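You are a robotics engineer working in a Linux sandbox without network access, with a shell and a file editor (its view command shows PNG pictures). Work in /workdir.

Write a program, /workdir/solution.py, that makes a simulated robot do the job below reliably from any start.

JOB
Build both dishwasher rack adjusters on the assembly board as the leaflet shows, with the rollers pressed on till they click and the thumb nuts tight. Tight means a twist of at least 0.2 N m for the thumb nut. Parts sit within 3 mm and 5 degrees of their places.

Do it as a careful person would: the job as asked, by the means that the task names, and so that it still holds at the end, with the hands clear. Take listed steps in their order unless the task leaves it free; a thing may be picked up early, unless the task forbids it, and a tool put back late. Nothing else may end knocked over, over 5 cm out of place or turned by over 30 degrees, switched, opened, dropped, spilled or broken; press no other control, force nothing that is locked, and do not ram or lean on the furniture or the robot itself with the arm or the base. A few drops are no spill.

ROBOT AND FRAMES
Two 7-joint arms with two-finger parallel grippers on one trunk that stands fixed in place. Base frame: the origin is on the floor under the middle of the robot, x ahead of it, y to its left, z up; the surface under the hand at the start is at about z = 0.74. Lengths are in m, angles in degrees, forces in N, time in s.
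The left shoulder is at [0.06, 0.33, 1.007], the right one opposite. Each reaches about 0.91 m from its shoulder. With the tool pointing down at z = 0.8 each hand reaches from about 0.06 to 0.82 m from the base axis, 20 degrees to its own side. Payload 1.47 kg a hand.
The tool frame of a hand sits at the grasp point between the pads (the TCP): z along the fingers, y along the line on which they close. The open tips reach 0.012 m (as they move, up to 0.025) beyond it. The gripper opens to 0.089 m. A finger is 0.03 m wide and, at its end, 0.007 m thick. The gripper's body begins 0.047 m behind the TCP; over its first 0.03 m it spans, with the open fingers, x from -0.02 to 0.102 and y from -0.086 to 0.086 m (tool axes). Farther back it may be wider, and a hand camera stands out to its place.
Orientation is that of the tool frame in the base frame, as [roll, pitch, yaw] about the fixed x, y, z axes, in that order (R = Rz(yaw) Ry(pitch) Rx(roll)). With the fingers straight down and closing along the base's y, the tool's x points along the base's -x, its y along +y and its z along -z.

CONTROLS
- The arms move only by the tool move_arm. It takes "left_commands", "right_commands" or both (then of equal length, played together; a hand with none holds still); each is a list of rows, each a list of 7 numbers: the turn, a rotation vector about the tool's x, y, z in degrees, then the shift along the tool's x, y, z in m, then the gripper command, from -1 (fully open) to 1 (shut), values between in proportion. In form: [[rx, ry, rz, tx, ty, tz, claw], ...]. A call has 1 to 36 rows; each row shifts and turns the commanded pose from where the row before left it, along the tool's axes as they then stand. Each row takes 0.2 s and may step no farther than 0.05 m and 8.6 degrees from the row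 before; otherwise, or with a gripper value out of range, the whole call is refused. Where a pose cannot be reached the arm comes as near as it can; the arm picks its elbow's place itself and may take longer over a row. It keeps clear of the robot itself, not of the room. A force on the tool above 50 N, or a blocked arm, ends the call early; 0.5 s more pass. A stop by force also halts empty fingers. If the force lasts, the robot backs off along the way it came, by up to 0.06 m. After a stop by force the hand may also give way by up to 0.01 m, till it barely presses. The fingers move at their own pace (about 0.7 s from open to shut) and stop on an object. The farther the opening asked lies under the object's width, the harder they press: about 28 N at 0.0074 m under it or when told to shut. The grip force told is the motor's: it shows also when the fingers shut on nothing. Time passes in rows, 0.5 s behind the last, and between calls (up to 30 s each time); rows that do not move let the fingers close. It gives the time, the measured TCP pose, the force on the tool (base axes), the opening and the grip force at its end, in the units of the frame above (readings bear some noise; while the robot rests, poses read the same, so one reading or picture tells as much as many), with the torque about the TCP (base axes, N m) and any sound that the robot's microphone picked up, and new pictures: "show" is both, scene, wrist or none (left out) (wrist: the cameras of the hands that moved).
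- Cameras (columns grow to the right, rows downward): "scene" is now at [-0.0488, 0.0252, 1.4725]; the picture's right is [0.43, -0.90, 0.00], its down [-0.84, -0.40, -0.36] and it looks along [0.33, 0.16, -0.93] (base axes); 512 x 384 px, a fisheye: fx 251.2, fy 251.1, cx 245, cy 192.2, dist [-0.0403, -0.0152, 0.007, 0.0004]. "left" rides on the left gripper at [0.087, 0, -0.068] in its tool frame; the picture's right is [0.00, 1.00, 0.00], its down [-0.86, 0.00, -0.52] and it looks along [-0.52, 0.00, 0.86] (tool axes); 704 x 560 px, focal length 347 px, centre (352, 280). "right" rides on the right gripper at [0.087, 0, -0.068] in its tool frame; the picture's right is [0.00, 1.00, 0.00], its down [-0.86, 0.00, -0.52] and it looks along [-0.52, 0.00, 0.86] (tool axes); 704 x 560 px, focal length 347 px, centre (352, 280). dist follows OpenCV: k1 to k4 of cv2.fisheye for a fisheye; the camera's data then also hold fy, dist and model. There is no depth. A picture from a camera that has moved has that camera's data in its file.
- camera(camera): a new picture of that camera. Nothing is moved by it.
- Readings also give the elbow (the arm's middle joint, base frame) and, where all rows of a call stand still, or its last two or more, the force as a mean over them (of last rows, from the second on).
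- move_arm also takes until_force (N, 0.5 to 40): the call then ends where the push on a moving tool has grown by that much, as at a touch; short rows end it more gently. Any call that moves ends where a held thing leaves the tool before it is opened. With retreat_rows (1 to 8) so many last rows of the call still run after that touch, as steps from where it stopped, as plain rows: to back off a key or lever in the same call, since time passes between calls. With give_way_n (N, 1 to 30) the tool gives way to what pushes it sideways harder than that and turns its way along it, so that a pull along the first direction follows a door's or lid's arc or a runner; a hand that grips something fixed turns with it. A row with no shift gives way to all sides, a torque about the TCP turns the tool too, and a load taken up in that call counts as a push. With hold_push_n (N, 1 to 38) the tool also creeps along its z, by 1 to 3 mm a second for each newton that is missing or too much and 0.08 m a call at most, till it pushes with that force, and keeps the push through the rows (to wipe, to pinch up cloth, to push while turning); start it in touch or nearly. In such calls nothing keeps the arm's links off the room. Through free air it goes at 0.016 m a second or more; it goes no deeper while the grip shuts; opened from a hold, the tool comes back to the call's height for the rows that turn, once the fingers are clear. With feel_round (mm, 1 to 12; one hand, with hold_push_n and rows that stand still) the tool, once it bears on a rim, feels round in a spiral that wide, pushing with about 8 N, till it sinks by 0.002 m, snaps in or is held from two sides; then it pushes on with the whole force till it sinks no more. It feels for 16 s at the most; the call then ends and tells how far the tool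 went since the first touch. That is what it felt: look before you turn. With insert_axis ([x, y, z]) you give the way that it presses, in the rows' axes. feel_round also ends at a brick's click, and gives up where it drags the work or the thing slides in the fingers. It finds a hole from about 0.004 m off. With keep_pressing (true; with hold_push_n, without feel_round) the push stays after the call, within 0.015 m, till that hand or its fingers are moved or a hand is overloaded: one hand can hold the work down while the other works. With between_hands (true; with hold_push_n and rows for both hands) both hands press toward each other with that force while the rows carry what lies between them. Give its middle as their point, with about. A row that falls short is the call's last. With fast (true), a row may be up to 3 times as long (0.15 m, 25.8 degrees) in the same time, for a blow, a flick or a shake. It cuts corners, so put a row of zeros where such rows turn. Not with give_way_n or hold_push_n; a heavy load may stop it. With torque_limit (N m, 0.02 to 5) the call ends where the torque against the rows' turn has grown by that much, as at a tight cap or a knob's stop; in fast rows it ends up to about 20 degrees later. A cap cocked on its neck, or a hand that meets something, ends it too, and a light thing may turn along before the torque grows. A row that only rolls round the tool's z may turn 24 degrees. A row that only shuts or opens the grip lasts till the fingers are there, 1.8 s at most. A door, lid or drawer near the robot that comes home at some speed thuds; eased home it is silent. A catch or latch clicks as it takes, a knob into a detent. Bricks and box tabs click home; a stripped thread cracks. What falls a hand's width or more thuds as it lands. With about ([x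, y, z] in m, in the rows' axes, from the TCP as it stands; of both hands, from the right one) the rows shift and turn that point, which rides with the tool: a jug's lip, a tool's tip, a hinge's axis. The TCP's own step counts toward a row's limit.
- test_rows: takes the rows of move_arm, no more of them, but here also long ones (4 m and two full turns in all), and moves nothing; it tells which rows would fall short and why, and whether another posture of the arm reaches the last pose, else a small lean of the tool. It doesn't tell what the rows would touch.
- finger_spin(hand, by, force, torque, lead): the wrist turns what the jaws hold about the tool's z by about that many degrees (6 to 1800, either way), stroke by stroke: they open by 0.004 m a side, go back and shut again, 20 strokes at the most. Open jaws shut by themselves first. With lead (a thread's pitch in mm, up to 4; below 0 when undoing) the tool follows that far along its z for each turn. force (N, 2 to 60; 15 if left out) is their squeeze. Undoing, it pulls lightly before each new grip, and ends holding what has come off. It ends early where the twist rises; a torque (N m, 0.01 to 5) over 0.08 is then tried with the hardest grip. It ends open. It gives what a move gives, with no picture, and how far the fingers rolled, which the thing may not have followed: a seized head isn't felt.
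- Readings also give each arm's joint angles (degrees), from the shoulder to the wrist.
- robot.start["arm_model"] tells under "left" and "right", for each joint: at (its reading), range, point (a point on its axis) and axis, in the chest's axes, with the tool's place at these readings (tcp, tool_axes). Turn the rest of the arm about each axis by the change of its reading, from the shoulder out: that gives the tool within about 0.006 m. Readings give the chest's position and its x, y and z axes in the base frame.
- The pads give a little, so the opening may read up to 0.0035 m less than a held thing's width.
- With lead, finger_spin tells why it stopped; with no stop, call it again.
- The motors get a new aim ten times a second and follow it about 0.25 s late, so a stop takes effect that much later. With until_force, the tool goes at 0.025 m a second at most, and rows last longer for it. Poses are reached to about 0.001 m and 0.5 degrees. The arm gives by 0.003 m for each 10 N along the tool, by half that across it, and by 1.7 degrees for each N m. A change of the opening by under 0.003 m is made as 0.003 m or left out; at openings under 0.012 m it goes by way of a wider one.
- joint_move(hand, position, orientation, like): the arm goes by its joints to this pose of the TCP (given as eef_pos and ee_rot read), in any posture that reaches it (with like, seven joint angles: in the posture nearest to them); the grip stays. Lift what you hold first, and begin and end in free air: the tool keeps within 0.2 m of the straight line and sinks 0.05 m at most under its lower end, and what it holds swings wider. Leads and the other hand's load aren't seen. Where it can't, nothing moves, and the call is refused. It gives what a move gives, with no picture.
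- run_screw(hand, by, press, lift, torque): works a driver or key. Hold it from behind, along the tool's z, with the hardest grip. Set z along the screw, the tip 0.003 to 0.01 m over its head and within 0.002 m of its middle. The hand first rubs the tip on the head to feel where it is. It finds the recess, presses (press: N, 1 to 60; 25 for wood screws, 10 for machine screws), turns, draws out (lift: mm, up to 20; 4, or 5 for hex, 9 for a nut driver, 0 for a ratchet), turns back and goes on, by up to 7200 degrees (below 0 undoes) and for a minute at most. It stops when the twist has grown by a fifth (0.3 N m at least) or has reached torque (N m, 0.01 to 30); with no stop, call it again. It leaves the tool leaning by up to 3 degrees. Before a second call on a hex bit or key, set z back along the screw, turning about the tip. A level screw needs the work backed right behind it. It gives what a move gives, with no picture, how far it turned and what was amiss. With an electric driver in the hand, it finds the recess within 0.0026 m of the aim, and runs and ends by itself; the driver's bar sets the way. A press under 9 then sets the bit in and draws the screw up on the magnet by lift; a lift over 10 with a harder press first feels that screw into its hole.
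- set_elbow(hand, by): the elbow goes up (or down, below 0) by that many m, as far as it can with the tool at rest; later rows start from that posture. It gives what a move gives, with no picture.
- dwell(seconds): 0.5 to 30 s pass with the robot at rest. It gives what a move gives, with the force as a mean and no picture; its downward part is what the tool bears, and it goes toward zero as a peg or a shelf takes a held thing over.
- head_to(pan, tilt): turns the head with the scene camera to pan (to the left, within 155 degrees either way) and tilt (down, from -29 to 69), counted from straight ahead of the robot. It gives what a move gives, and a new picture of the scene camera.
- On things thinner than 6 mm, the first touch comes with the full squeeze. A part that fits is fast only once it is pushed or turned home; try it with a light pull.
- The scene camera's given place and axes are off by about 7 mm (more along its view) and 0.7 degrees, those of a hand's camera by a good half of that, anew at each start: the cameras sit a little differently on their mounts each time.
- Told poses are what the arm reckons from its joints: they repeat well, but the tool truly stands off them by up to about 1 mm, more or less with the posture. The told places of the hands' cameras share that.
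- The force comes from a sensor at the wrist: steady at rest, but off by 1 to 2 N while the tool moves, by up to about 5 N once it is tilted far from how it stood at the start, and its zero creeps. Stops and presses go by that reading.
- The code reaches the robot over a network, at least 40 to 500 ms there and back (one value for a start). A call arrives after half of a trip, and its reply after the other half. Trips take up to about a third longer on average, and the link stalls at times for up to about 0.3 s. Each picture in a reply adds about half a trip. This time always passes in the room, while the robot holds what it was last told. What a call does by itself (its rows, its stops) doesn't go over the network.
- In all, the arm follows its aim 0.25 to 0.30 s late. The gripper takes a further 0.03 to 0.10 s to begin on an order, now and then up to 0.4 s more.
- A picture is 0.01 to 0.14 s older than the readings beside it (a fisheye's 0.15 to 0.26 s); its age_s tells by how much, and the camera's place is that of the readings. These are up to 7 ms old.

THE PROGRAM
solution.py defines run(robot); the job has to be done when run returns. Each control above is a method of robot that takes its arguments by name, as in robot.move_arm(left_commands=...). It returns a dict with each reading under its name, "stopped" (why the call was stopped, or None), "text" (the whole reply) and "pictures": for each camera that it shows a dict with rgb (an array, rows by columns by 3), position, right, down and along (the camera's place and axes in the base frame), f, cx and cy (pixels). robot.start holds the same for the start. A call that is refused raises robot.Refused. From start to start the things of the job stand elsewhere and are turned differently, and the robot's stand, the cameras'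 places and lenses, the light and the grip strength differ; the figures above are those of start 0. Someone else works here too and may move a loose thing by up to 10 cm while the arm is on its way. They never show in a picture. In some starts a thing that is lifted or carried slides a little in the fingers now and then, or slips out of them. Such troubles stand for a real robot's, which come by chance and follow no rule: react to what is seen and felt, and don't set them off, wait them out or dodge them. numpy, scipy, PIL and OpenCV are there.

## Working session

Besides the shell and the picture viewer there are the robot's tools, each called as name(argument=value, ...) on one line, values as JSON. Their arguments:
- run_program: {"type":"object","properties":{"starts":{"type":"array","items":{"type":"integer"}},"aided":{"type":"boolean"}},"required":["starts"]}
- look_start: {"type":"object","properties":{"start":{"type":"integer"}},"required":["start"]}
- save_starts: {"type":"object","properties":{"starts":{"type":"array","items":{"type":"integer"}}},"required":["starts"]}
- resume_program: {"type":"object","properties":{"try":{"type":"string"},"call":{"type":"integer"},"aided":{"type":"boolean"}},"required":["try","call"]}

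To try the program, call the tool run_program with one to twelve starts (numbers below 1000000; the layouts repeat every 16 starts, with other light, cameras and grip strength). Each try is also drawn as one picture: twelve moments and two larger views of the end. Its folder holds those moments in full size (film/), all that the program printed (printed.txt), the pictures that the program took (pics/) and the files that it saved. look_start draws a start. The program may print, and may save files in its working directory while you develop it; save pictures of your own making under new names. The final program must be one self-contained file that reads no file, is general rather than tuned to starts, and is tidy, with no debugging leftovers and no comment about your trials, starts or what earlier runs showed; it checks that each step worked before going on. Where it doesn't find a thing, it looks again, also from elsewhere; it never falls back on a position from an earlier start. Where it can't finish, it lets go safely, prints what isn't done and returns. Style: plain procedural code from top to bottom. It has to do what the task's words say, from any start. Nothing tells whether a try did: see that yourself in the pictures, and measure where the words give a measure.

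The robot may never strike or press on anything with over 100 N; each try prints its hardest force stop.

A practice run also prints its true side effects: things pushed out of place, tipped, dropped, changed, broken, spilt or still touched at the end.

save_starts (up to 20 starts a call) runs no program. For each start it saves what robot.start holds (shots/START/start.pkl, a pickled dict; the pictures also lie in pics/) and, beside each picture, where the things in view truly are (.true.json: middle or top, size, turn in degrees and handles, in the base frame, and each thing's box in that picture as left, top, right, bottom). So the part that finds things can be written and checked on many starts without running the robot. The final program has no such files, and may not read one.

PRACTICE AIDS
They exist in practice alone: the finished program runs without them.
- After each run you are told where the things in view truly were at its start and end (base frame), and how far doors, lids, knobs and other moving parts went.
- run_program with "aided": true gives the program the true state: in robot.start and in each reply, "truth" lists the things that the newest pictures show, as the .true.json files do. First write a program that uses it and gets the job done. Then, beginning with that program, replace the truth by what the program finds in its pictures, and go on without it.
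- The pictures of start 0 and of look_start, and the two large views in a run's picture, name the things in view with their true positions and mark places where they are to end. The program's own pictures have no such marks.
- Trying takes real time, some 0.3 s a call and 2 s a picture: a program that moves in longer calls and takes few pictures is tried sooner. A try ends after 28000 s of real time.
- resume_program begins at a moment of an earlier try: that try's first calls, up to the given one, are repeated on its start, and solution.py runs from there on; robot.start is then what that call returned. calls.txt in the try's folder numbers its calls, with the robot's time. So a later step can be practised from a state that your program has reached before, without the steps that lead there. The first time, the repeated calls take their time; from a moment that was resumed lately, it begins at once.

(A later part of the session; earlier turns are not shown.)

run_program(starts=[0,1,5,7,10,14])

```text
start 0: the program ran to its end; ended at 69 s after 49 calls; force stops 0; side effects: none; picture: runs/005_start0/film.png
truly, at the start (base frame, m): assembly board middle [0.692, 0.014, 0.755], turned -90.0 degrees; adjuster carrier middle [0.736, 0.324, 0.762], turned -90.0 degrees; toothed slider middle [0.696, 0.4, 0.751], turned -90.0 degrees; ratchet pawl middle [0.72, 0.243, 0.751], turned -90.0 degrees; button spring middle [0.666, 0.24, 0.749], turned -90.0 degrees; adjuster button middle [0.618, 0.24, 0.752], turned -90.0 degrees; adjuster cover middle [0.582, 0.336, 0.752], turned -90.0 degrees; adjuster carrier middle [0.736, -0.296, 0.762], turned -90.0 degrees; toothed slider middle [0.696, -0.22, 0.751], turned -90.0 degrees; ratchet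 pawl middle [0.72, -0.376, 0.751], turned -90.0 degrees; button spring middle [0.666, -0.38, 0.749], turned -90.0 degrees; adjuster button middle [0.618, -0.38, 0.752], turned -90.0 degrees; adjuster cover middle [0.582, -0.284, 0.752], turned -90.0 degrees; rail roller middle [0.616, 0.404, 0.752], turned -90.0 degrees; thumb nut middle [0.571, 0.234, 0.756], turned -90.0 degrees; rail roller middle [0.537, 0.422, 0.752], turned -111.0 degrees
truly, at the end (base frame, m): assembly board middle [0.692, 0.014, 0.755], turned -90.0 degrees; adjuster carrier middle [0.736, 0.324, 0.762], turned -90.0 degrees; toothed slider middle [0.696, 0.4, 0.751], turned -90.0 degrees; ratchet pawl middle [0.72, 0.243, 0.751], turned -90.0 degrees; button spring middle [0.666, 0.24, 0.749], turned -90.0 degrees; adjuster button middle [0.618, 0.24, 0.752], turned -90.0 degrees; adjuster cover middle [0.582, 0.336, 0.752], turned -90.0 degrees; adjuster carrier middle [0.736, -0.296, 0.762], turned -90.0 degrees; toothed slider middle [0.696, -0.22, 0.751], turned -90.0 degrees; ratchet pawl middle [0.72, -0.376, 0.751], turned -90.0 degrees; button spring middle [0.666, -0.38, 0.749], turned -90.0 degrees; adjuster button middle [0.618, -0.38, 0.752], turned -90.0 degrees; adjuster cover middle [0.582, -0.284, 0.752], turned -90.0 degrees; rail roller middle [0.616, 0.404, 0.752], turned -90.0 degrees; thumb nut middle [0.571, 0.234, 0.756], turned -90.0 degrees; rail roller middle [0.537, 0.422, 0.752], turned -111.0 degrees
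[4|0] left [-70.8, 25.1, 80.9, 118.2, -33.4, 51.8, 26.5] [0.5802 0.3005 0.9306]
[4|1] mount check [-2.4101 -1.7359 -0.2712] [-0.0035  0.0471  0.1103]
[8|1] right [-70.3, 25.0, 80.7, 118.0, -33.7, 52.1, 27.3] [ 0.5805 -0.2999  0.9305]
[8|2] mount check [-1.167   1.478   0.3378] [-0.0312  0.0444 -0.0505]
[13|4] board [0.693 0.012 0.76 ] 0.0 0.9649
[19|5] calibration view left 0.9165 [0.6942 0.0154 0.759 ] [-0.1945 -0.3917  0.0875] [4.4, 54.6, 39.6, 60.9, -37.6, 76.9, 116.2]
[24|6] calibration view left 0.9213 [0.6925 0.0119 0.7603] [-0.2278  0.3057  0.0681] [-9.3, 27.8, 37.5, 118.8, -95.4, 29.0, 104.4]
[27|7] calibration view left 0.9082 [0.6924 0.0121 0.7591] [-0.1679 -0.7608  0.1887] [-6.9, 53.2, 49.0, 69.8, -39.4, 73.3, 41.0]
[31|8] calibration view left 0.8635 [0.6886 0.0129 0.7584] [ 0.0885 -0.5091  0.0988] [-17.4, 57.3, 60.6, 74.1, -46.8, 71.4, -32.9]
[35|9] calibration view left 0.8842 [0.6915 0.0119 0.7598] [-0.2079  0.0492  0.0652] [-27.6, 35.7, 52.5, 113.0, -60.0, 28.7, 43.1]
[35|9] calibration left [-2.2838  1.5019 -0.2223 -0.0055 -0.2068  0.2213 -2.2218  2.8858 -0.1741 -0.1378] 1.3377 0.3207
[35|9] left [0.6908 0.0149 0.7598] -0.1378
[38|10] left [-45.3, 33.9, 49.2, 110.5, -52.1, 28.5, 36.0] [0.6855 0.3253 0.8677]
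[40|11] left [-84.0, 9.6, 80.3, 143.2, -37.0, 12.1, 28.9] [0.5456 0.3252 0.8673]
[46|12] calibration view right 0.9277 [0.6937 0.0107 0.7617] [-0.0426 -0.5563  0.0473] [7.2, 56.9, 40.4, 56.6, -38.6, 78.5, 116.7]
[50|13] calibration view right 0.9437 [0.693  0.0155 0.7638] [ 0.2678 -0.0469  0.2268] [-5.2, 28.8, 36.1, 116.8, -93.5, 29.9, 104.1]
[54|14] calibration view right 0.9198 [0.6943 0.0153 0.7621] [ 0.394  -0.6097  0.0191] [-3.3, 54.5, 48.2, 66.6, -39.1, 74.1, 41.7]
[58|15] calibration view right 0.9041 [0.6905 0.0171 0.7618] [ 0.2145 -0.3256  0.0632] [-13.9, 58.2, 60.0, 71.6, -46.5, 71.7, -32.1]
[62|16] calibration view right 0.8814 [0.6927 0.0163 0.7636] [ 0.4814 -0.1922  0.2041] [-23.5, 36.5, 51.3, 110.8, -59.1, 29.9, 44.2]
[62|16] calibration right [ 0.6342  1.6685  2.1492 -0.2477  0.2976  0.1192 -1.876   1.6083  0.8391  0.0591] 1.653 0.2965
[62|16] right [0.6911 0.0136 0.7608] 0.0591
[65|17] right [-42.3, 34.3, 49.2, 109.8, -52.9, 29.3, 38.9] [ 0.6867 -0.2968  0.8675]
[67|18] right [-77.2, 8.0, 77.3, 142.9, -34.3, 12.0, 30.2] [ 0.5466 -0.2977  0.8676]

start 1: the program ran to its end; ended at 81 s after 49 calls; force stops 0; side effects: none; picture: runs/005_start1/film.png
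truly, at the start (base frame, m): assembly board middle [0.727, -0.092, 0.755], turned -90.0 degrees; adjuster carrier middle [0.771, 0.218, 0.762], turned -90.0 degrees; toothed slider middle [0.731, 0.294, 0.751], turned -90.0 degrees; ratchet pawl middle [0.755, 0.137, 0.751], turned -90.0 degrees; button spring middle [0.701, 0.134, 0.749], turned -90.0 degrees; adjuster button middle [0.653, 0.134, 0.752], turned -90.0 degrees; adjuster cover middle [0.617, 0.23, 0.752], turned -90.0 degrees; adjuster carrier middle [0.771, -0.402, 0.762], turned -90.0 degrees; toothed slider middle [0.731, -0.326, 0.751], turned -90.0 degrees; ratchet pawl middle [0.755, -0.482, 0.751], turned -90.0 degrees; button spring middle [0.701, -0.486, 0.749], turned -90.0 degrees; adjuster button middle [0.653, -0.486, 0.752], turned -90.0 degrees; adjuster cover middle [0.617, -0.39, 0.752], turned -90.0 degrees; rail roller middle [0.651, 0.298, 0.752], turned -90.0 degrees; thumb nut middle [0.606, 0.128, 0.756], turned -90.0 degrees; rail roller middle [0.586, 0.298, 0.752], turned -90.0 degrees
truly, at the end (base frame, m): assembly board middle [0.727, -0.092, 0.755], turned -90.0 degrees; adjuster carrier middle [0.771, 0.218, 0.762], turned -90.0 degrees; toothed slider middle [0.731, 0.294, 0.751], turned -90.0 degrees; ratchet pawl middle [0.755, 0.137, 0.751], turned -90.0 degrees; button spring middle [0.701, 0.134, 0.749], turned -90.0 degrees; adjuster button middle [0.653, 0.134, 0.752], turned -90.0 degrees; adjuster cover middle [0.617, 0.23, 0.752], turned -90.0 degrees; adjuster carrier middle [0.771, -0.402, 0.762], turned -90.0 degrees; toothed slider middle [0.731, -0.326, 0.751], turned -90.0 degrees; button spring middle [0.701, -0.486, 0.749], turned -90.0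 degrees; adjuster button middle [0.653, -0.486, 0.752], turned -90.0 degrees; adjuster cover middle [0.617, -0.39, 0.752], turned -90.0 degrees; rail roller middle [0.651, 0.298, 0.752], turned -90.0 degrees; thumb nut middle [0.606, 0.128, 0.756], turned -90.0 degrees; rail roller middle [0.586, 0.298, 0.752], turned -90.0 degrees; thumb nut middle [0.569, 0.162, 0.756], turned -90.0 degrees
[4|0] left [-70.8, 25.1, 81.0, 118.4, -34.2, 51.7, 27.5] [0.5803 0.3    0.9299]
[4|1] mount check [ 0.1158 -3.1621  0.2323] [ 0.2057 -0.0133  0.0189]
[9|1] right [-71.0, 25.0, 81.1, 118.4, -33.6, 51.6, 26.9] [ 0.5798 -0.3002  0.9299]
[9|2] mount check [-1.8367 -0.3284 -0.3866] [ 0.0812  0.0475 -0.0575]
[14|4] board [ 0.729 -0.09   0.76 ] 0.0 0.9677
[22|5] calibration view left 0.9637 [ 0.7291 -0.0893  0.7612] [0.1074 0.1644 0.016 ] [13.8, 60.3, 40.5, 49.7, -39.2, 82.0, 119.6]
[27|6] calibration view left 0.9603 [ 0.7277 -0.092   0.7624] [-0.0423  0.1494  0.0008] [5.2, 39.8, 35.0, 100.5, -86.4, 37.5, 97.1]
[31|7] calibration view left 0.9347 [ 0.7288 -0.092   0.7615] [ 0.0242 -0.856   0.0463] [7.9, 62.1, 48.0, 50.3, -41.5, 81.2, 42.9]
[36|8] calibration view left 0.8951 [ 0.7265 -0.0923  0.7611] [ 0.1769 -0.3394  0.0335] [1.8, 66.0, 57.8, 50.7, -48.3, 78.9, -32.2]
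[40|9] calibration view left 0.891 [ 0.7277 -0.092   0.7622] [-0.0788 -0.1043  0.0074] [-9.1, 46.8, 48.4, 93.0, -60.2, 38.7, 45.4]
[40|9] calibration left [-1.3598  0.4854  1.6741 -0.0778 -0.0187  0.2556 -2.0412 -0.7131  0.3729 -0.2192] 0.985 0.2736
[40|9] left [ 0.727  -0.0907  0.7604] -0.2192
[44|10] left [-28.6, 41.1, 46.4, 97.6, -55.2, 36.6, 44.8] [0.7226 0.2207 0.8685]
[46|11] left [-46.6, 17.1, 57.6, 130.8, -50.9, 21.8, 51.3] [0.5822 0.2214 0.8686]
[53|12] calibration view right 0.9479 [ 0.7259 -0.0925  0.7582] [-0.0665 -0.5394 -0.3354] [-1.4, 55.8, 38.2, 57.8, -36.6, 77.0, 107.4]
[58|13] calibration view right 0.9417 [ 0.7278 -0.092   0.7599] [ 0.59   -0.0524 -0.0907] [-17.8, 28.2, 34.4, 117.7, -98.8, 20.5, 99.2]
[62|14] calibration view right 0.8802 [ 0.727  -0.0921  0.759 ] [ 0.3421 -0.937  -0.4089] [-10.6, 54.0, 45.4, 65.4, -36.9, 74.3, 31.7]
[67|15] calibration view right 0.9219 [ 0.7268 -0.0906  0.7584] [ 0.3624 -0.3461 -0.3241] [-21.7, 58.8, 59.1, 68.9, -45.3, 73.2, -42.2]
[72|16] calibration view right 0.8861 [ 0.7276 -0.0915  0.7596] [ 0.7118 -0.1498 -0.1724] [-35.5, 37.6, 52.2, 111.1, -53.9, 27.6, 29.2]
[72|16] calibration right [-2.3497  0.7283 -1.4945 -0.3018  0.5599 -0.2297 -3.3388 -1.3549  0.2793  0.0745] 1.0235 0.296
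[72|16] right [ 0.7257 -0.0914  0.7603] 0.0745
[75|17] right [-47.7, 40.4, 47.3, 100.7, -46.8, 31.3, 22.7] [ 0.7204 -0.4017  0.8682]
[78|18] right [-75.9, 18.9, 64.5, 134.2, -39.0, 16.2, 19.4] [ 0.5812 -0.401   0.8682]

start 5: the program ran to its end; ended at 85 s after 49 calls; force stops 0; side effects: none; picture: runs/005_start5/film.png
truly, at the start (base frame, m): assembly board middle [0.727, -0.021, 0.755], turned -90.0 degrees; adjuster carrier middle [0.771, 0.288, 0.762], turned -90.0 degrees; toothed slider middle [0.731, 0.364, 0.751], turned -90.0 degrees; ratchet pawl middle [0.755, 0.208, 0.751], turned -90.0 degrees; button spring middle [0.701, 0.204, 0.749], turned -90.0 degrees; adjuster button middle [0.653, 0.204, 0.752], turned -90.0 degrees; adjuster cover middle [0.617, 0.3, 0.752], turned -90.0 degrees; adjuster carrier middle [0.771, -0.331, 0.762], turned -90.0 degrees; toothed slider middle [0.731, -0.255, 0.751], turned -90.0 degrees; ratchet pawl middle [0.755, -0.412, 0.751], turned -90.0 degrees; button spring middle [0.701, -0.415, 0.749], turned -90.0 degrees; adjuster button middle [0.653, -0.415, 0.752], turned -90.0 degrees; adjuster cover middle [0.617, -0.319, 0.752], turned -90.0 degrees; rail roller middle [0.651, 0.368, 0.752], turned -90.0 degrees; rail roller middle [0.586, 0.368, 0.752], turned -90.0 degrees; rail roller middle [0.651, -0.251, 0.752], turned -90.0 degrees
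truly, at the end (base frame, m): assembly board middle [0.727, -0.021, 0.755], turned -90.0 degrees; adjuster carrier middle [0.771, 0.288, 0.762], turned -90.0 degrees; toothed slider middle [0.731, 0.364, 0.751], turned -90.0 degrees; ratchet pawl middle [0.755, 0.208, 0.751], turned -90.0 degrees; button spring middle [0.701, 0.204, 0.749], turned -90.0 degrees; adjuster button middle [0.653, 0.204, 0.752], turned -90.0 degrees; adjuster cover middle [0.617, 0.3, 0.752], turned -90.0 degrees; adjuster carrier middle [0.771, -0.331, 0.762], turned -90.0 degrees; toothed slider middle [0.731, -0.255, 0.751], turned -90.0 degrees; button spring middle [0.701, -0.415, 0.749], turned -90.0 degrees; adjuster button middle [0.653, -0.415, 0.752], turned -90.0 degrees; adjuster cover middle [0.617, -0.319, 0.752], turned -90.0 degrees; rail roller middle [0.651, 0.368, 0.752], turned -90.0 degrees; thumb nut middle [0.606, 0.198, 0.756], turned -90.0 degrees; rail roller middle [0.586, 0.368, 0.752], turned -90.0 degrees; thumb nut middle [0.569, 0.232, 0.756], turned -90.0 degrees
[3|0] left [-70.7, 25.0, 80.9, 118.2, -33.8, 51.9, 26.9] [0.58   0.3002 0.9301]
[3|1] mount check [ 0.0956 -3.4945  0.2388] [-0.0432  0.1783 -0.0827]
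[8|1] right [-70.9, 25.0, 81.1, 118.3, -33.6, 51.7, 27.0] [ 0.58   -0.3005  0.9303]
[8|2] mount check [-2.1893  0.4307  0.3049] [-0.0439  0.2094 -0.0807]
[14|4] board [ 0.726 -0.021  0.76 ] 0.0 0.9241
[22|5] calibration view left 0.9739 [ 0.7304 -0.0234  0.7464] [ 0.3485  0.1605 -0.369 ] [8.6, 58.8, 39.5, 51.8, -38.4, 80.7, 115.2]
[28|6] calibration view left 0.9503 [ 0.7326 -0.0237  0.7474] [ 0.4596 -0.2456 -0.0749] [-5.0, 34.1, 36.9, 109.4, -90.7, 32.2, 98.6]
[32|7] calibration view left 0.9261 [ 0.723 -0.024  0.747] [ 0.1951 -1.1827 -0.3617] [2.8, 60.8, 46.8, 51.7, -40.0, 80.3, 38.2]
[37|8] calibration view left 0.9142 [ 0.7223 -0.018   0.7464] [-0.031 -1.048 -0.397] [-3.9, 64.7, 57.1, 52.3, -46.7, 78.7, -37.1]
[42|9] calibration view left 0.8776 [ 0.7275 -0.0242  0.7468] [ 0.2238 -0.5517 -0.2305] [-20.4, 42.2, 50.9, 101.9, -58.8, 34.1, 41.1]
[42|9] calibration left [ -5.7416   2.0179 -13.2159  -0.3641   0.4262   0.0003   1.2092   1.4944   0.2122  -0.1647] 1.382 0.2291
[42|9] left [ 0.7272 -0.0195  0.7602] -0.1647
[46|10] left [-37.5, 40.2, 48.1, 99.9, -53.1, 34.4, 37.2] [0.724  0.2931 0.8723]
[49|11] left [-60.1, 15.7, 62.0, 133.6, -45.0, 18.3, 38.4] [0.5841 0.292  0.8721]
[56|12] calibration view right 0.9458 [ 0.7265 -0.0206  0.7615] [ 0.1484 -0.2145  0.0003] [6.8, 59.8, 38.4, 50.0, -37.8, 80.6, 111.7]
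[61|13] calibration view right 0.9327 [ 0.7251 -0.0211  0.7612] [-0.011   0.1949 -0.032 ] [-9.4, 31.6, 35.6, 113.5, -94.3, 27.6, 99.8]
[66|14] calibration view right 0.8909 [ 0.7257 -0.0214  0.7616] [-0.0411 -0.7556  0.0041] [-2.0, 58.5, 45.9, 57.2, -39.0, 77.3, 36.0]
[71|15] calibration view right 0.9018 [ 0.726  -0.0223  0.7609] [-0.2063 -0.7337 -0.0294] [-12.1, 61.2, 57.4, 62.3, -45.6, 74.9, -38.4]
[76|16] calibration view right 0.8742 [ 0.725  -0.0218  0.7613] [ 0.0701 -0.0971  0.028 ] [-25.1, 39.6, 50.0, 106.4, -56.5, 30.5, 36.7]
[76|16] calibration right [ 0.2901 -1.316   0.6934 -0.0116  0.0014 -0.1287  0.2857 -0.5016  0.3755  0.099 ] 1.4877 0.2992
[76|16] right [ 0.7263 -0.0215  0.7604] 0.099
[80|17] right [-40.7, 39.5, 46.7, 101.3, -50.6, 32.1, 32.3] [ 0.7211 -0.3319  0.8667]
[82|18] right [-65.4, 16.0, 61.9, 134.9, -42.7, 16.3, 31.7] [ 0.5812 -0.3322  0.8669]

start 7: the program ran to its end; ended at 87 s after 49 calls; force stops 0; side effects: none; picture: runs/005_start7/film.png
truly, at the start (base frame, m): assembly board middle [0.692, 0.085, 0.755], turned -90.0 degrees; adjuster carrier middle [0.742, 0.394, 0.762], turned -90.0 degrees; toothed slider middle [0.703, 0.47, 0.751], turned -90.0 degrees; ratchet pawl middle [0.726, 0.313, 0.751], turned -90.0 degrees; button spring middle [0.672, 0.31, 0.749], turned -90.0 degrees; adjuster button middle [0.624, 0.31, 0.752], turned -90.0 degrees; adjuster cover middle [0.588, 0.407, 0.752], turned -90.0 degrees; adjuster carrier middle [0.741, -0.224, 0.762], turned -88.0 degrees; toothed slider middle [0.699, -0.15, 0.751], turned -88.0 degrees; ratchet pawl middle [0.822, -0.322, 0.751], turned -136.0 degrees; button spring middle [0.67, -0.325, 0.749], turned -28.0 degrees; adjuster button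 middle [0.625, -0.312, 0.752], turned -88.0 degrees; adjuster cover middle [0.587, -0.217, 0.752], turned -88.0 degrees; rail roller middle [0.623, 0.474, 0.752], turned -90.0 degrees; thumb nut middle [0.577, 0.305, 0.756], turned -90.0 degrees; rail roller middle [0.558, 0.475, 0.752], turned -90.0 degrees
truly, at the end (base frame, m): assembly board middle [0.692, 0.085, 0.755], turned -90.0 degrees; adjuster carrier middle [0.742, 0.394, 0.762], turned -90.0 degrees; toothed slider middle [0.703, 0.47, 0.751], turned -90.0 degrees; ratchet pawl middle [0.726, 0.313, 0.751], turned -90.0 degrees; button spring middle [0.672, 0.31, 0.749], turned -90.0 degrees; adjuster button middle [0.624, 0.31, 0.752], turned -90.0 degrees; adjuster cover middle [0.588, 0.407, 0.752], turned -90.0 degrees; adjuster carrier middle [0.741, -0.224, 0.762], turned -88.0 degrees; toothed slider middle [0.699, -0.15, 0.751], turned -88.0 degrees; button spring middle [0.67, -0.325, 0.749], turned -28.0 degrees; adjuster button middle [0.625, -0.312, 0.752], turned -88.0 degrees; adjuster cover middle [0.587, -0.217, 0.752], turned -88.0 degrees; rail roller middle [0.623, 0.474, 0.752], turned -90.0 degrees; thumb nut middle [0.577, 0.305, 0.756], turned -90.0 degrees; rail roller middle [0.558, 0.475, 0.752], turned -90.0 degrees; thumb nut middle [0.54, 0.339, 0.756], turned -90.0 degrees
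[4|0] left [-70.9, 25.1, 81.1, 118.3, -33.7, 51.9, 27.0] [0.5794 0.3003 0.9302]
[4|1] mount check [ 2.5392 -1.107   0.5624] [0.1047 0.0495 0.0799]
[9|1] right [-71.0, 25.0, 81.2, 118.6, -34.0, 51.4, 27.2] [ 0.58   -0.2994  0.9298]
[9|2] mount check [-0.986  -1.4561 -0.0399] [ 0.1258  0.0104 -0.0317]
[15|4] board [0.69  0.084 0.76 ] 0.0 0.8931
[23|5] calibration view left 0.943 [0.6933 0.0837 0.7547] [ 0.0178 -0.3925 -0.0854] [-7.9, 47.6, 42.1, 75.0, -37.0, 70.9, 112.5]
[29|6] calibration view left 0.9575 [0.6948 0.0849 0.7551] [0.0609 0.108  0.0075] [-20.7, 23.7, 38.8, 124.4, -102.9, 21.8, 106.0]
[33|7] calibration view left 0.9587 [0.6916 0.0844 0.7555] [ 0.0643 -0.826  -0.0015] [-16.7, 47.8, 49.0, 79.3, -37.0, 69.1, 35.7]
[38|8] calibration view left 0.8766 [0.6919 0.0866 0.7545] [ 0.0744 -0.5479 -0.1072] [-28.0, 54.6, 62.7, 81.5, -45.8, 69.5, -37.5]
[43|9] calibration view left 0.8829 [0.6932 0.0846 0.755 ] [-0.0351 -0.1616 -0.0322] [-39.4, 32.9, 55.4, 118.7, -55.9, 25.0, 33.6]
[43|9] calibration left [-0.8862  0.2622 -4.9643 -0.1693  0.0484  0.0352  3.0977  1.3062 -0.1692 -0.0483] 1.6757 0.285
[43|9] left [0.6931 0.0853 0.7598] -0.0483
[47|10] left [-53.2, 36.6, 50.9, 108.5, -49.4, 28.5, 26.1] [0.6908 0.3959 0.8689]
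[50|11] left [-89.7, 15.6, 77.0, 140.8, -37.9, 13.5, 19.0] [0.5513 0.3963 0.8679]
[58|12] calibration view right 0.9451 [0.6891 0.0845 0.7708] [ 0.3554 -0.2749  0.316 ] [15.6, 60.0, 38.5, 49.4, -37.5, 82.0, 120.2]
[63|13] calibration view right 0.9227 [0.6865 0.0841 0.7695] [0.1378 0.1998 0.5034] [4.7, 34.9, 36.2, 108.0, -87.5, 37.6, 101.9]
[67|14] calibration view right 0.8788 [0.6933 0.0832 0.7705] [ 0.4027 -0.3295  0.3088] [10.2, 62.0, 45.9, 49.4, -39.8, 81.0, 43.9]
[73|15] calibration view right 0.5223 [0.6917 0.0835 0.7637] [-0.9441 -0.5081  0.6265] [-1.4, 62.3, 57.4, 59.6, -46.3, 75.5, -29.2]
[78|16] calibration view right 0.8887 [0.6899 0.0831 0.7704] [0.2206 0.032  0.4873] [-12.0, 41.1, 49.5, 102.3, -60.4, 35.7, 49.8]
[78|16] calibration right [-3.2361 -2.6692  9.1737  0.1114  0.183   0.3942  1.3602  2.0925  0.7763  0.0493] 1.8095 0.2818
[78|16] right [0.6914 0.0861 0.7608] 0.0493
[82|17] right [-31.9, 34.8, 47.2, 106.8, -55.0, 33.2, 47.9] [ 0.6867 -0.223   0.8684]
[84|18] right [-53.4, 7.8, 64.0, 139.0, -41.1, 16.9, 46.4] [ 0.5468 -0.2224  0.869 ]

start 10: the program ran to its end; ended at 71 s after 49 calls; force stops 0; side effects: none; picture: runs/005_start10/film.png
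truly, at the start (base frame, m): assembly board middle [0.692, 0.156, 0.755], turned -90.0 degrees; adjuster carrier middle [0.743, 0.47, 0.762], turned -92.0 degrees; toothed slider middle [0.705, 0.547, 0.751], turned -92.0 degrees; ratchet pawl middle [0.724, 0.39, 0.751], turned -92.0 degrees; button spring middle [0.67, 0.388, 0.749], turned -92.0 degrees; adjuster button middle [0.622, 0.39, 0.752], turned -92.0 degrees; adjuster cover middle [0.589, 0.487, 0.752], turned -92.0 degrees; adjuster carrier middle [0.736, -0.154, 0.762], turned -90.0 degrees; toothed slider middle [0.696, -0.078, 0.751], turned -90.0 degrees; ratchet pawl middle [0.72, -0.235, 0.751], turned -90.0 degrees; button spring middle [0.666, -0.238, 0.749], turned -90.0 degrees; adjuster button middle [0.618, -0.238, 0.752], turned -90.0 degrees; adjuster cover middle [0.582, -0.142, 0.752], turned -90.0 degrees; rail roller middle [0.626, 0.554, 0.752], turned -92.0 degrees; thumb nut middle [0.575, 0.386, 0.756], turned -92.0 degrees; rail roller middle [0.561, 0.556, 0.752], turned -92.0 degrees
truly, at the end (base frame, m): assembly board middle [0.692, 0.156, 0.755], turned -90.0 degrees; adjuster carrier middle [0.743, 0.47, 0.762], turned -92.0 degrees; toothed slider middle [0.705, 0.547, 0.751], turned -92.0 degrees; ratchet pawl middle [0.724, 0.39, 0.751], turned -92.0 degrees; button spring middle [0.67, 0.388, 0.749], turned -92.0 degrees; adjuster button middle [0.622, 0.39, 0.752], turned -92.0 degrees; adjuster cover middle [0.589, 0.487, 0.752], turned -92.0 degrees; adjuster carrier middle [0.736, -0.154, 0.762], turned -90.0 degrees; toothed slider middle [0.696, -0.078, 0.751], turned -90.0 degrees; ratchet pawl middle [0.72, -0.235, 0.751], turned -90.0 degrees;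 button spring middle [0.666, -0.238, 0.749], turned -90.0 degrees; adjuster button middle [0.618, -0.238, 0.752], turned -90.0 degrees; adjuster cover middle [0.582, -0.142, 0.752], turned -90.0 degrees; rail roller middle [0.626, 0.554, 0.752], turned -92.0 degrees; thumb nut middle [0.575, 0.386, 0.756], turned -92.0 degrees; rail roller middle [0.561, 0.556, 0.752], turned -92.0 degrees
[4|0] left [-70.5, 25.0, 80.8, 118.2, -33.6, 51.8, 27.1] [0.5803 0.2997 0.9301]
[4|1] mount check [ 0.5702 -3.3492  0.1591] [ 0.043  -0.0537 -0.0464]
[7|1] right [-70.4, 25.0, 80.8, 118.1, -33.8, 52.0, 27.3] [ 0.5802 -0.2993  0.9304]
[7|2] mount check [-2.3163 -1.0025 -0.3094] [ 0.0781 -0.0631  0.0789]
[12|4] board [0.696 0.159 0.76 ] 0.0 0.9028
[19|5] calibration view left 0.9366 [0.6967 0.1632 0.7672] [-0.1525 -0.5828 -0.1369] [-16.6, 44.2, 42.4, 80.8, -36.0, 68.3, 106.6]
[23|6] calibration view left 0.9392 [0.6941 0.1545 0.7697] [-0.0008  0.1253 -0.143 ] [-31.5, 22.1, 38.4, 126.3, -111.2, 14.3, 106.6]
[27|7] calibration view left 0.9388 [0.7    0.1552 0.7665] [-0.0622 -0.5492 -0.0608] [-26.1, 45.9, 50.4, 83.3, -36.5, 68.2, 29.3]
[31|8] calibration view left 0.8852 [0.692  0.1509 0.7663] [ 0.3414 -0.6167 -0.1258] [-36.0, 53.2, 62.4, 83.5, -44.3, 69.2, -44.9]
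[35|9] calibration view left 0.903 [0.6953 0.1538 0.7686] [ 0.0036 -0.0605 -0.1446] [-50.5, 32.1, 57.3, 121.6, -49.6, 22.3, 20.2]
[35|9] calibration left [-2.5744  2.7268  8.7986 -0.0165  0.0079 -0.0352 -3.1431 -1.4217  0.3739 -0.0738] 1.9773 0.2787
[35|9] left [0.6929 0.1576 0.7604] -0.0738
[38|10] left [-59.0, 38.4, 50.4, 105.8, -43.1, 29.0, 13.0] [0.6887 0.4703 0.8696]
[40|11] left [-95.3, 21.0, 74.4, 137.4, -36.0, 16.4, 6.6] [0.5486 0.47   0.8687]
[47|12] calibration view right 0.8942 [0.6952 0.1535 0.7664] [-0.3058  0.0374 -0.2879] [19.2, 58.4, 38.6, 52.4, -37.0, 80.7, 125.3]
[52|13] calibration view right 0.9034 [0.691  0.1574 0.7678] [ 0.3528 -0.3504 -0.1596] [15.2, 42.7, 34.7, 95.2, -83.9, 44.3, 99.7]
[55|14] calibration view right 0.862 [0.6949 0.1573 0.7673] [ 0.1814 -1.189  -0.3199] [14.0, 61.4, 47.0, 51.1, -40.7, 80.3, 49.3]
[59|15] calibration view right 0.8668 [0.6909 0.1574 0.7669] [ 0.4981 -0.4039 -0.326 ] [8.4, 66.0, 56.9, 50.0, -47.8, 78.3, -26.6]
[63|16] calibration view right 0.8492 [0.6918 0.157  0.7681] [ 0.5628 -0.5229 -0.1695] [-0.1, 47.8, 47.4, 90.1, -61.9, 41.6, 53.2]
[63|16] calibration right [ 1.2173 -1.8424  4.8629 -0.4935  0.3057 -0.2349 -4.0715 -3.7348  2.1002  0.0234] 1.9033 0.3484
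[63|16] right [0.6919 0.1553 0.7621] 0.0234
[66|17] right [-22.2, 36.3, 45.0, 102.7, -56.1, 35.8, 54.2] [ 0.6867 -0.155   0.8699]
[69|18] right [-36.1, 11.8, 55.8, 133.7, -49.5, 22.1, 60.6] [ 0.5469 -0.1544  0.8694]

start 14: the program ran to its end; ended at 79 s after 49 calls; force stops 0; side effects: none; picture: runs/005_start14/film.png
truly, at the start (base frame, m): assembly board middle [0.692, -0.057, 0.755], turned -90.0 degrees; adjuster carrier middle [0.736, 0.253, 0.762], turned -90.0 degrees; toothed slider middle [0.696, 0.329, 0.751], turned -90.0 degrees; ratchet pawl middle [0.72, 0.172, 0.751], turned -90.0 degrees; button spring middle [0.666, 0.169, 0.749], turned -90.0 degrees; adjuster button middle [0.618, 0.169, 0.752], turned -90.0 degrees; adjuster cover middle [0.582, 0.265, 0.752], turned -90.0 degrees; adjuster carrier middle [0.736, -0.366, 0.762], turned -90.0 degrees; toothed slider middle [0.696, -0.291, 0.751], turned -90.0 degrees; ratchet pawl middle [0.72, -0.447, 0.751], turned -90.0 degrees; button spring middle [0.666, -0.45, 0.749], turned -90.0 degrees; adjuster button middle [0.624, -0.431, 0.752], turned -137.0 degrees; adjuster cover middle [0.582, -0.354, 0.752], turned -90.0 degrees; rail roller middle [0.616, 0.333, 0.752], turned -90.0 degrees; thumb nut middle [0.571, 0.163, 0.756], turned -90.0 degrees; rail roller middle [0.527, 0.351, 0.752], turned 10.0 degrees
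truly, at the end (base frame, m): assembly board middle [0.692, -0.057, 0.755], turned -90.0 degrees; adjuster carrier middle [0.736, 0.253, 0.762], turned -90.0 degrees; toothed slider middle [0.696, 0.329, 0.751], turned -90.0 degrees; ratchet pawl middle [0.72, 0.172, 0.751], turned -90.0 degrees; button spring middle [0.666, 0.169, 0.749], turned -90.0 degrees; adjuster button middle [0.618, 0.169, 0.752], turned -90.0 degrees; adjuster cover middle [0.582, 0.265, 0.752], turned -90.0 degrees; adjuster carrier middle [0.736, -0.366, 0.762], turned -90.0 degrees; toothed slider middle [0.696, -0.291, 0.751], turned -90.0 degrees; ratchet pawl middle [0.72, -0.447, 0.751], turned -90.0 degrees; button spring middle [0.666, -0.45, 0.749], turned -90.0 degrees; adjuster button middle [0.624, -0.431, 0.752], turned -137.0 degrees; adjuster cover middle [0.582, -0.354, 0.752], turned -90.0 degrees; rail roller middle [0.616, 0.333, 0.752], turned -90.0 degrees; thumb nut middle [0.571, 0.163, 0.756], turned -90.0 degrees; rail roller middle [0.527, 0.351, 0.752], turned 10.0 degrees
[4|0] left [-70.6, 25.0, 80.8, 118.3, -33.8, 51.8, 27.1] [0.58   0.2997 0.9297]
[4|1] mount check [3.2204 0.4354 0.1357] [-0.0108  0.0471  0.0955]
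[9|1] right [-70.6, 25.0, 80.8, 118.1, -33.7, 52.0, 26.8] [ 0.58   -0.3006  0.9303]
[9|2] mount check [ 0.7248 -2.5557  1.0702] [0.0334 0.0903 0.0611]
[14|4] board [ 0.696 -0.057  0.76 ] 0.0 0.9475
[21|5] calibration view left 0.9318 [ 0.6908 -0.0514  0.7628] [ 0.2279 -0.3628  0.1537] [12.2, 58.9, 39.5, 52.0, -38.3, 80.8, 118.9]
[26|6] calibration view left 0.9368 [ 0.6944 -0.0531  0.7651] [-0.1621 -0.1006  0.1373] [-0.2, 33.4, 37.6, 110.6, -90.1, 35.7, 102.4]
[30|7] calibration view left 0.8821 [ 0.6981 -0.0528  0.7629] [ 0.089  -1.0708  0.2377] [6.5, 60.9, 46.8, 52.2, -40.3, 79.9, 42.3]
[35|8] calibration view left 0.8539 [ 0.6981 -0.0595  0.7629] [-0.0828 -0.5546  0.1458] [-5.1, 61.6, 58.6, 62.1, -47.2, 75.1, -30.6]
[39|9] calibration view left 0.8686 [ 0.6967 -0.0541  0.765 ] [-0.209  -0.2623  0.1772] [-16.5, 40.4, 50.7, 104.4, -60.7, 34.2, 47.7]
[39|9] calibration left [ 3.8709  0.735   5.4428 -0.3494 -0.114   0.3675 -3.0579  0.3678 -0.9429 -0.1869] 1.6095 0.3116
[39|9] left [ 0.6929 -0.0566  0.7591] -0.1869
[43|10] left [-36.8, 35.5, 49.1, 107.4, -55.4, 32.1, 44.8] [0.6905 0.2533 0.8686]
[45|11] left [-62.7, 8.7, 68.8, 140.1, -40.8, 14.9, 41.7] [0.5506 0.2532 0.8686]
[52|12] calibration view right 0.9424 [ 0.6918 -0.0583  0.7606] [ 0.1712 -0.2963 -0.1925] [-2.1, 51.3, 40.1, 67.2, -36.6, 73.9, 113.2]
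[57|13] calibration view right 0.9255 [ 0.6945 -0.0573  0.7625] [ 0.1773  0.2002 -0.0915] [-15.2, 25.6, 37.2, 121.5, -99.3, 24.2, 105.1]
[61|14] calibration view right 0.8815 [ 0.6948 -0.0573  0.761 ] [ 0.0587 -0.7538 -0.2329] [-11.6, 50.2, 47.6, 74.1, -36.8, 71.0, 37.4]
[66|15] calibration view right 0.9241 [ 0.6944 -0.0539  0.7603] [-0.0999 -0.6001 -0.2026] [-23.7, 55.8, 61.7, 78.1, -46.1, 70.3, -35.7]
[70|16] calibration view right 0.8882 [ 0.695  -0.0561  0.7616] [ 0.2329 -0.0585 -0.117 ] [-33.8, 34.2, 53.2, 115.8, -56.5, 25.9, 36.7]
[70|16] calibration right [-1.907   2.1399  0.6726 -0.0326  0.1653 -0.1081 -3.6985  1.2516  1.0484 -0.0434] 1.1799 0.284
[70|16] right [ 0.6923 -0.0557  0.761 ] -0.0434
[74|17] right [-48.7, 34.4, 48.6, 109.8, -48.3, 27.4, 29.1] [ 0.6891 -0.3645  0.8687]
[76|18] right [-88.1, 12.5, 79.4, 142.4, -35.4, 12.4, 21.6] [ 0.5487 -0.364   0.8685]
```

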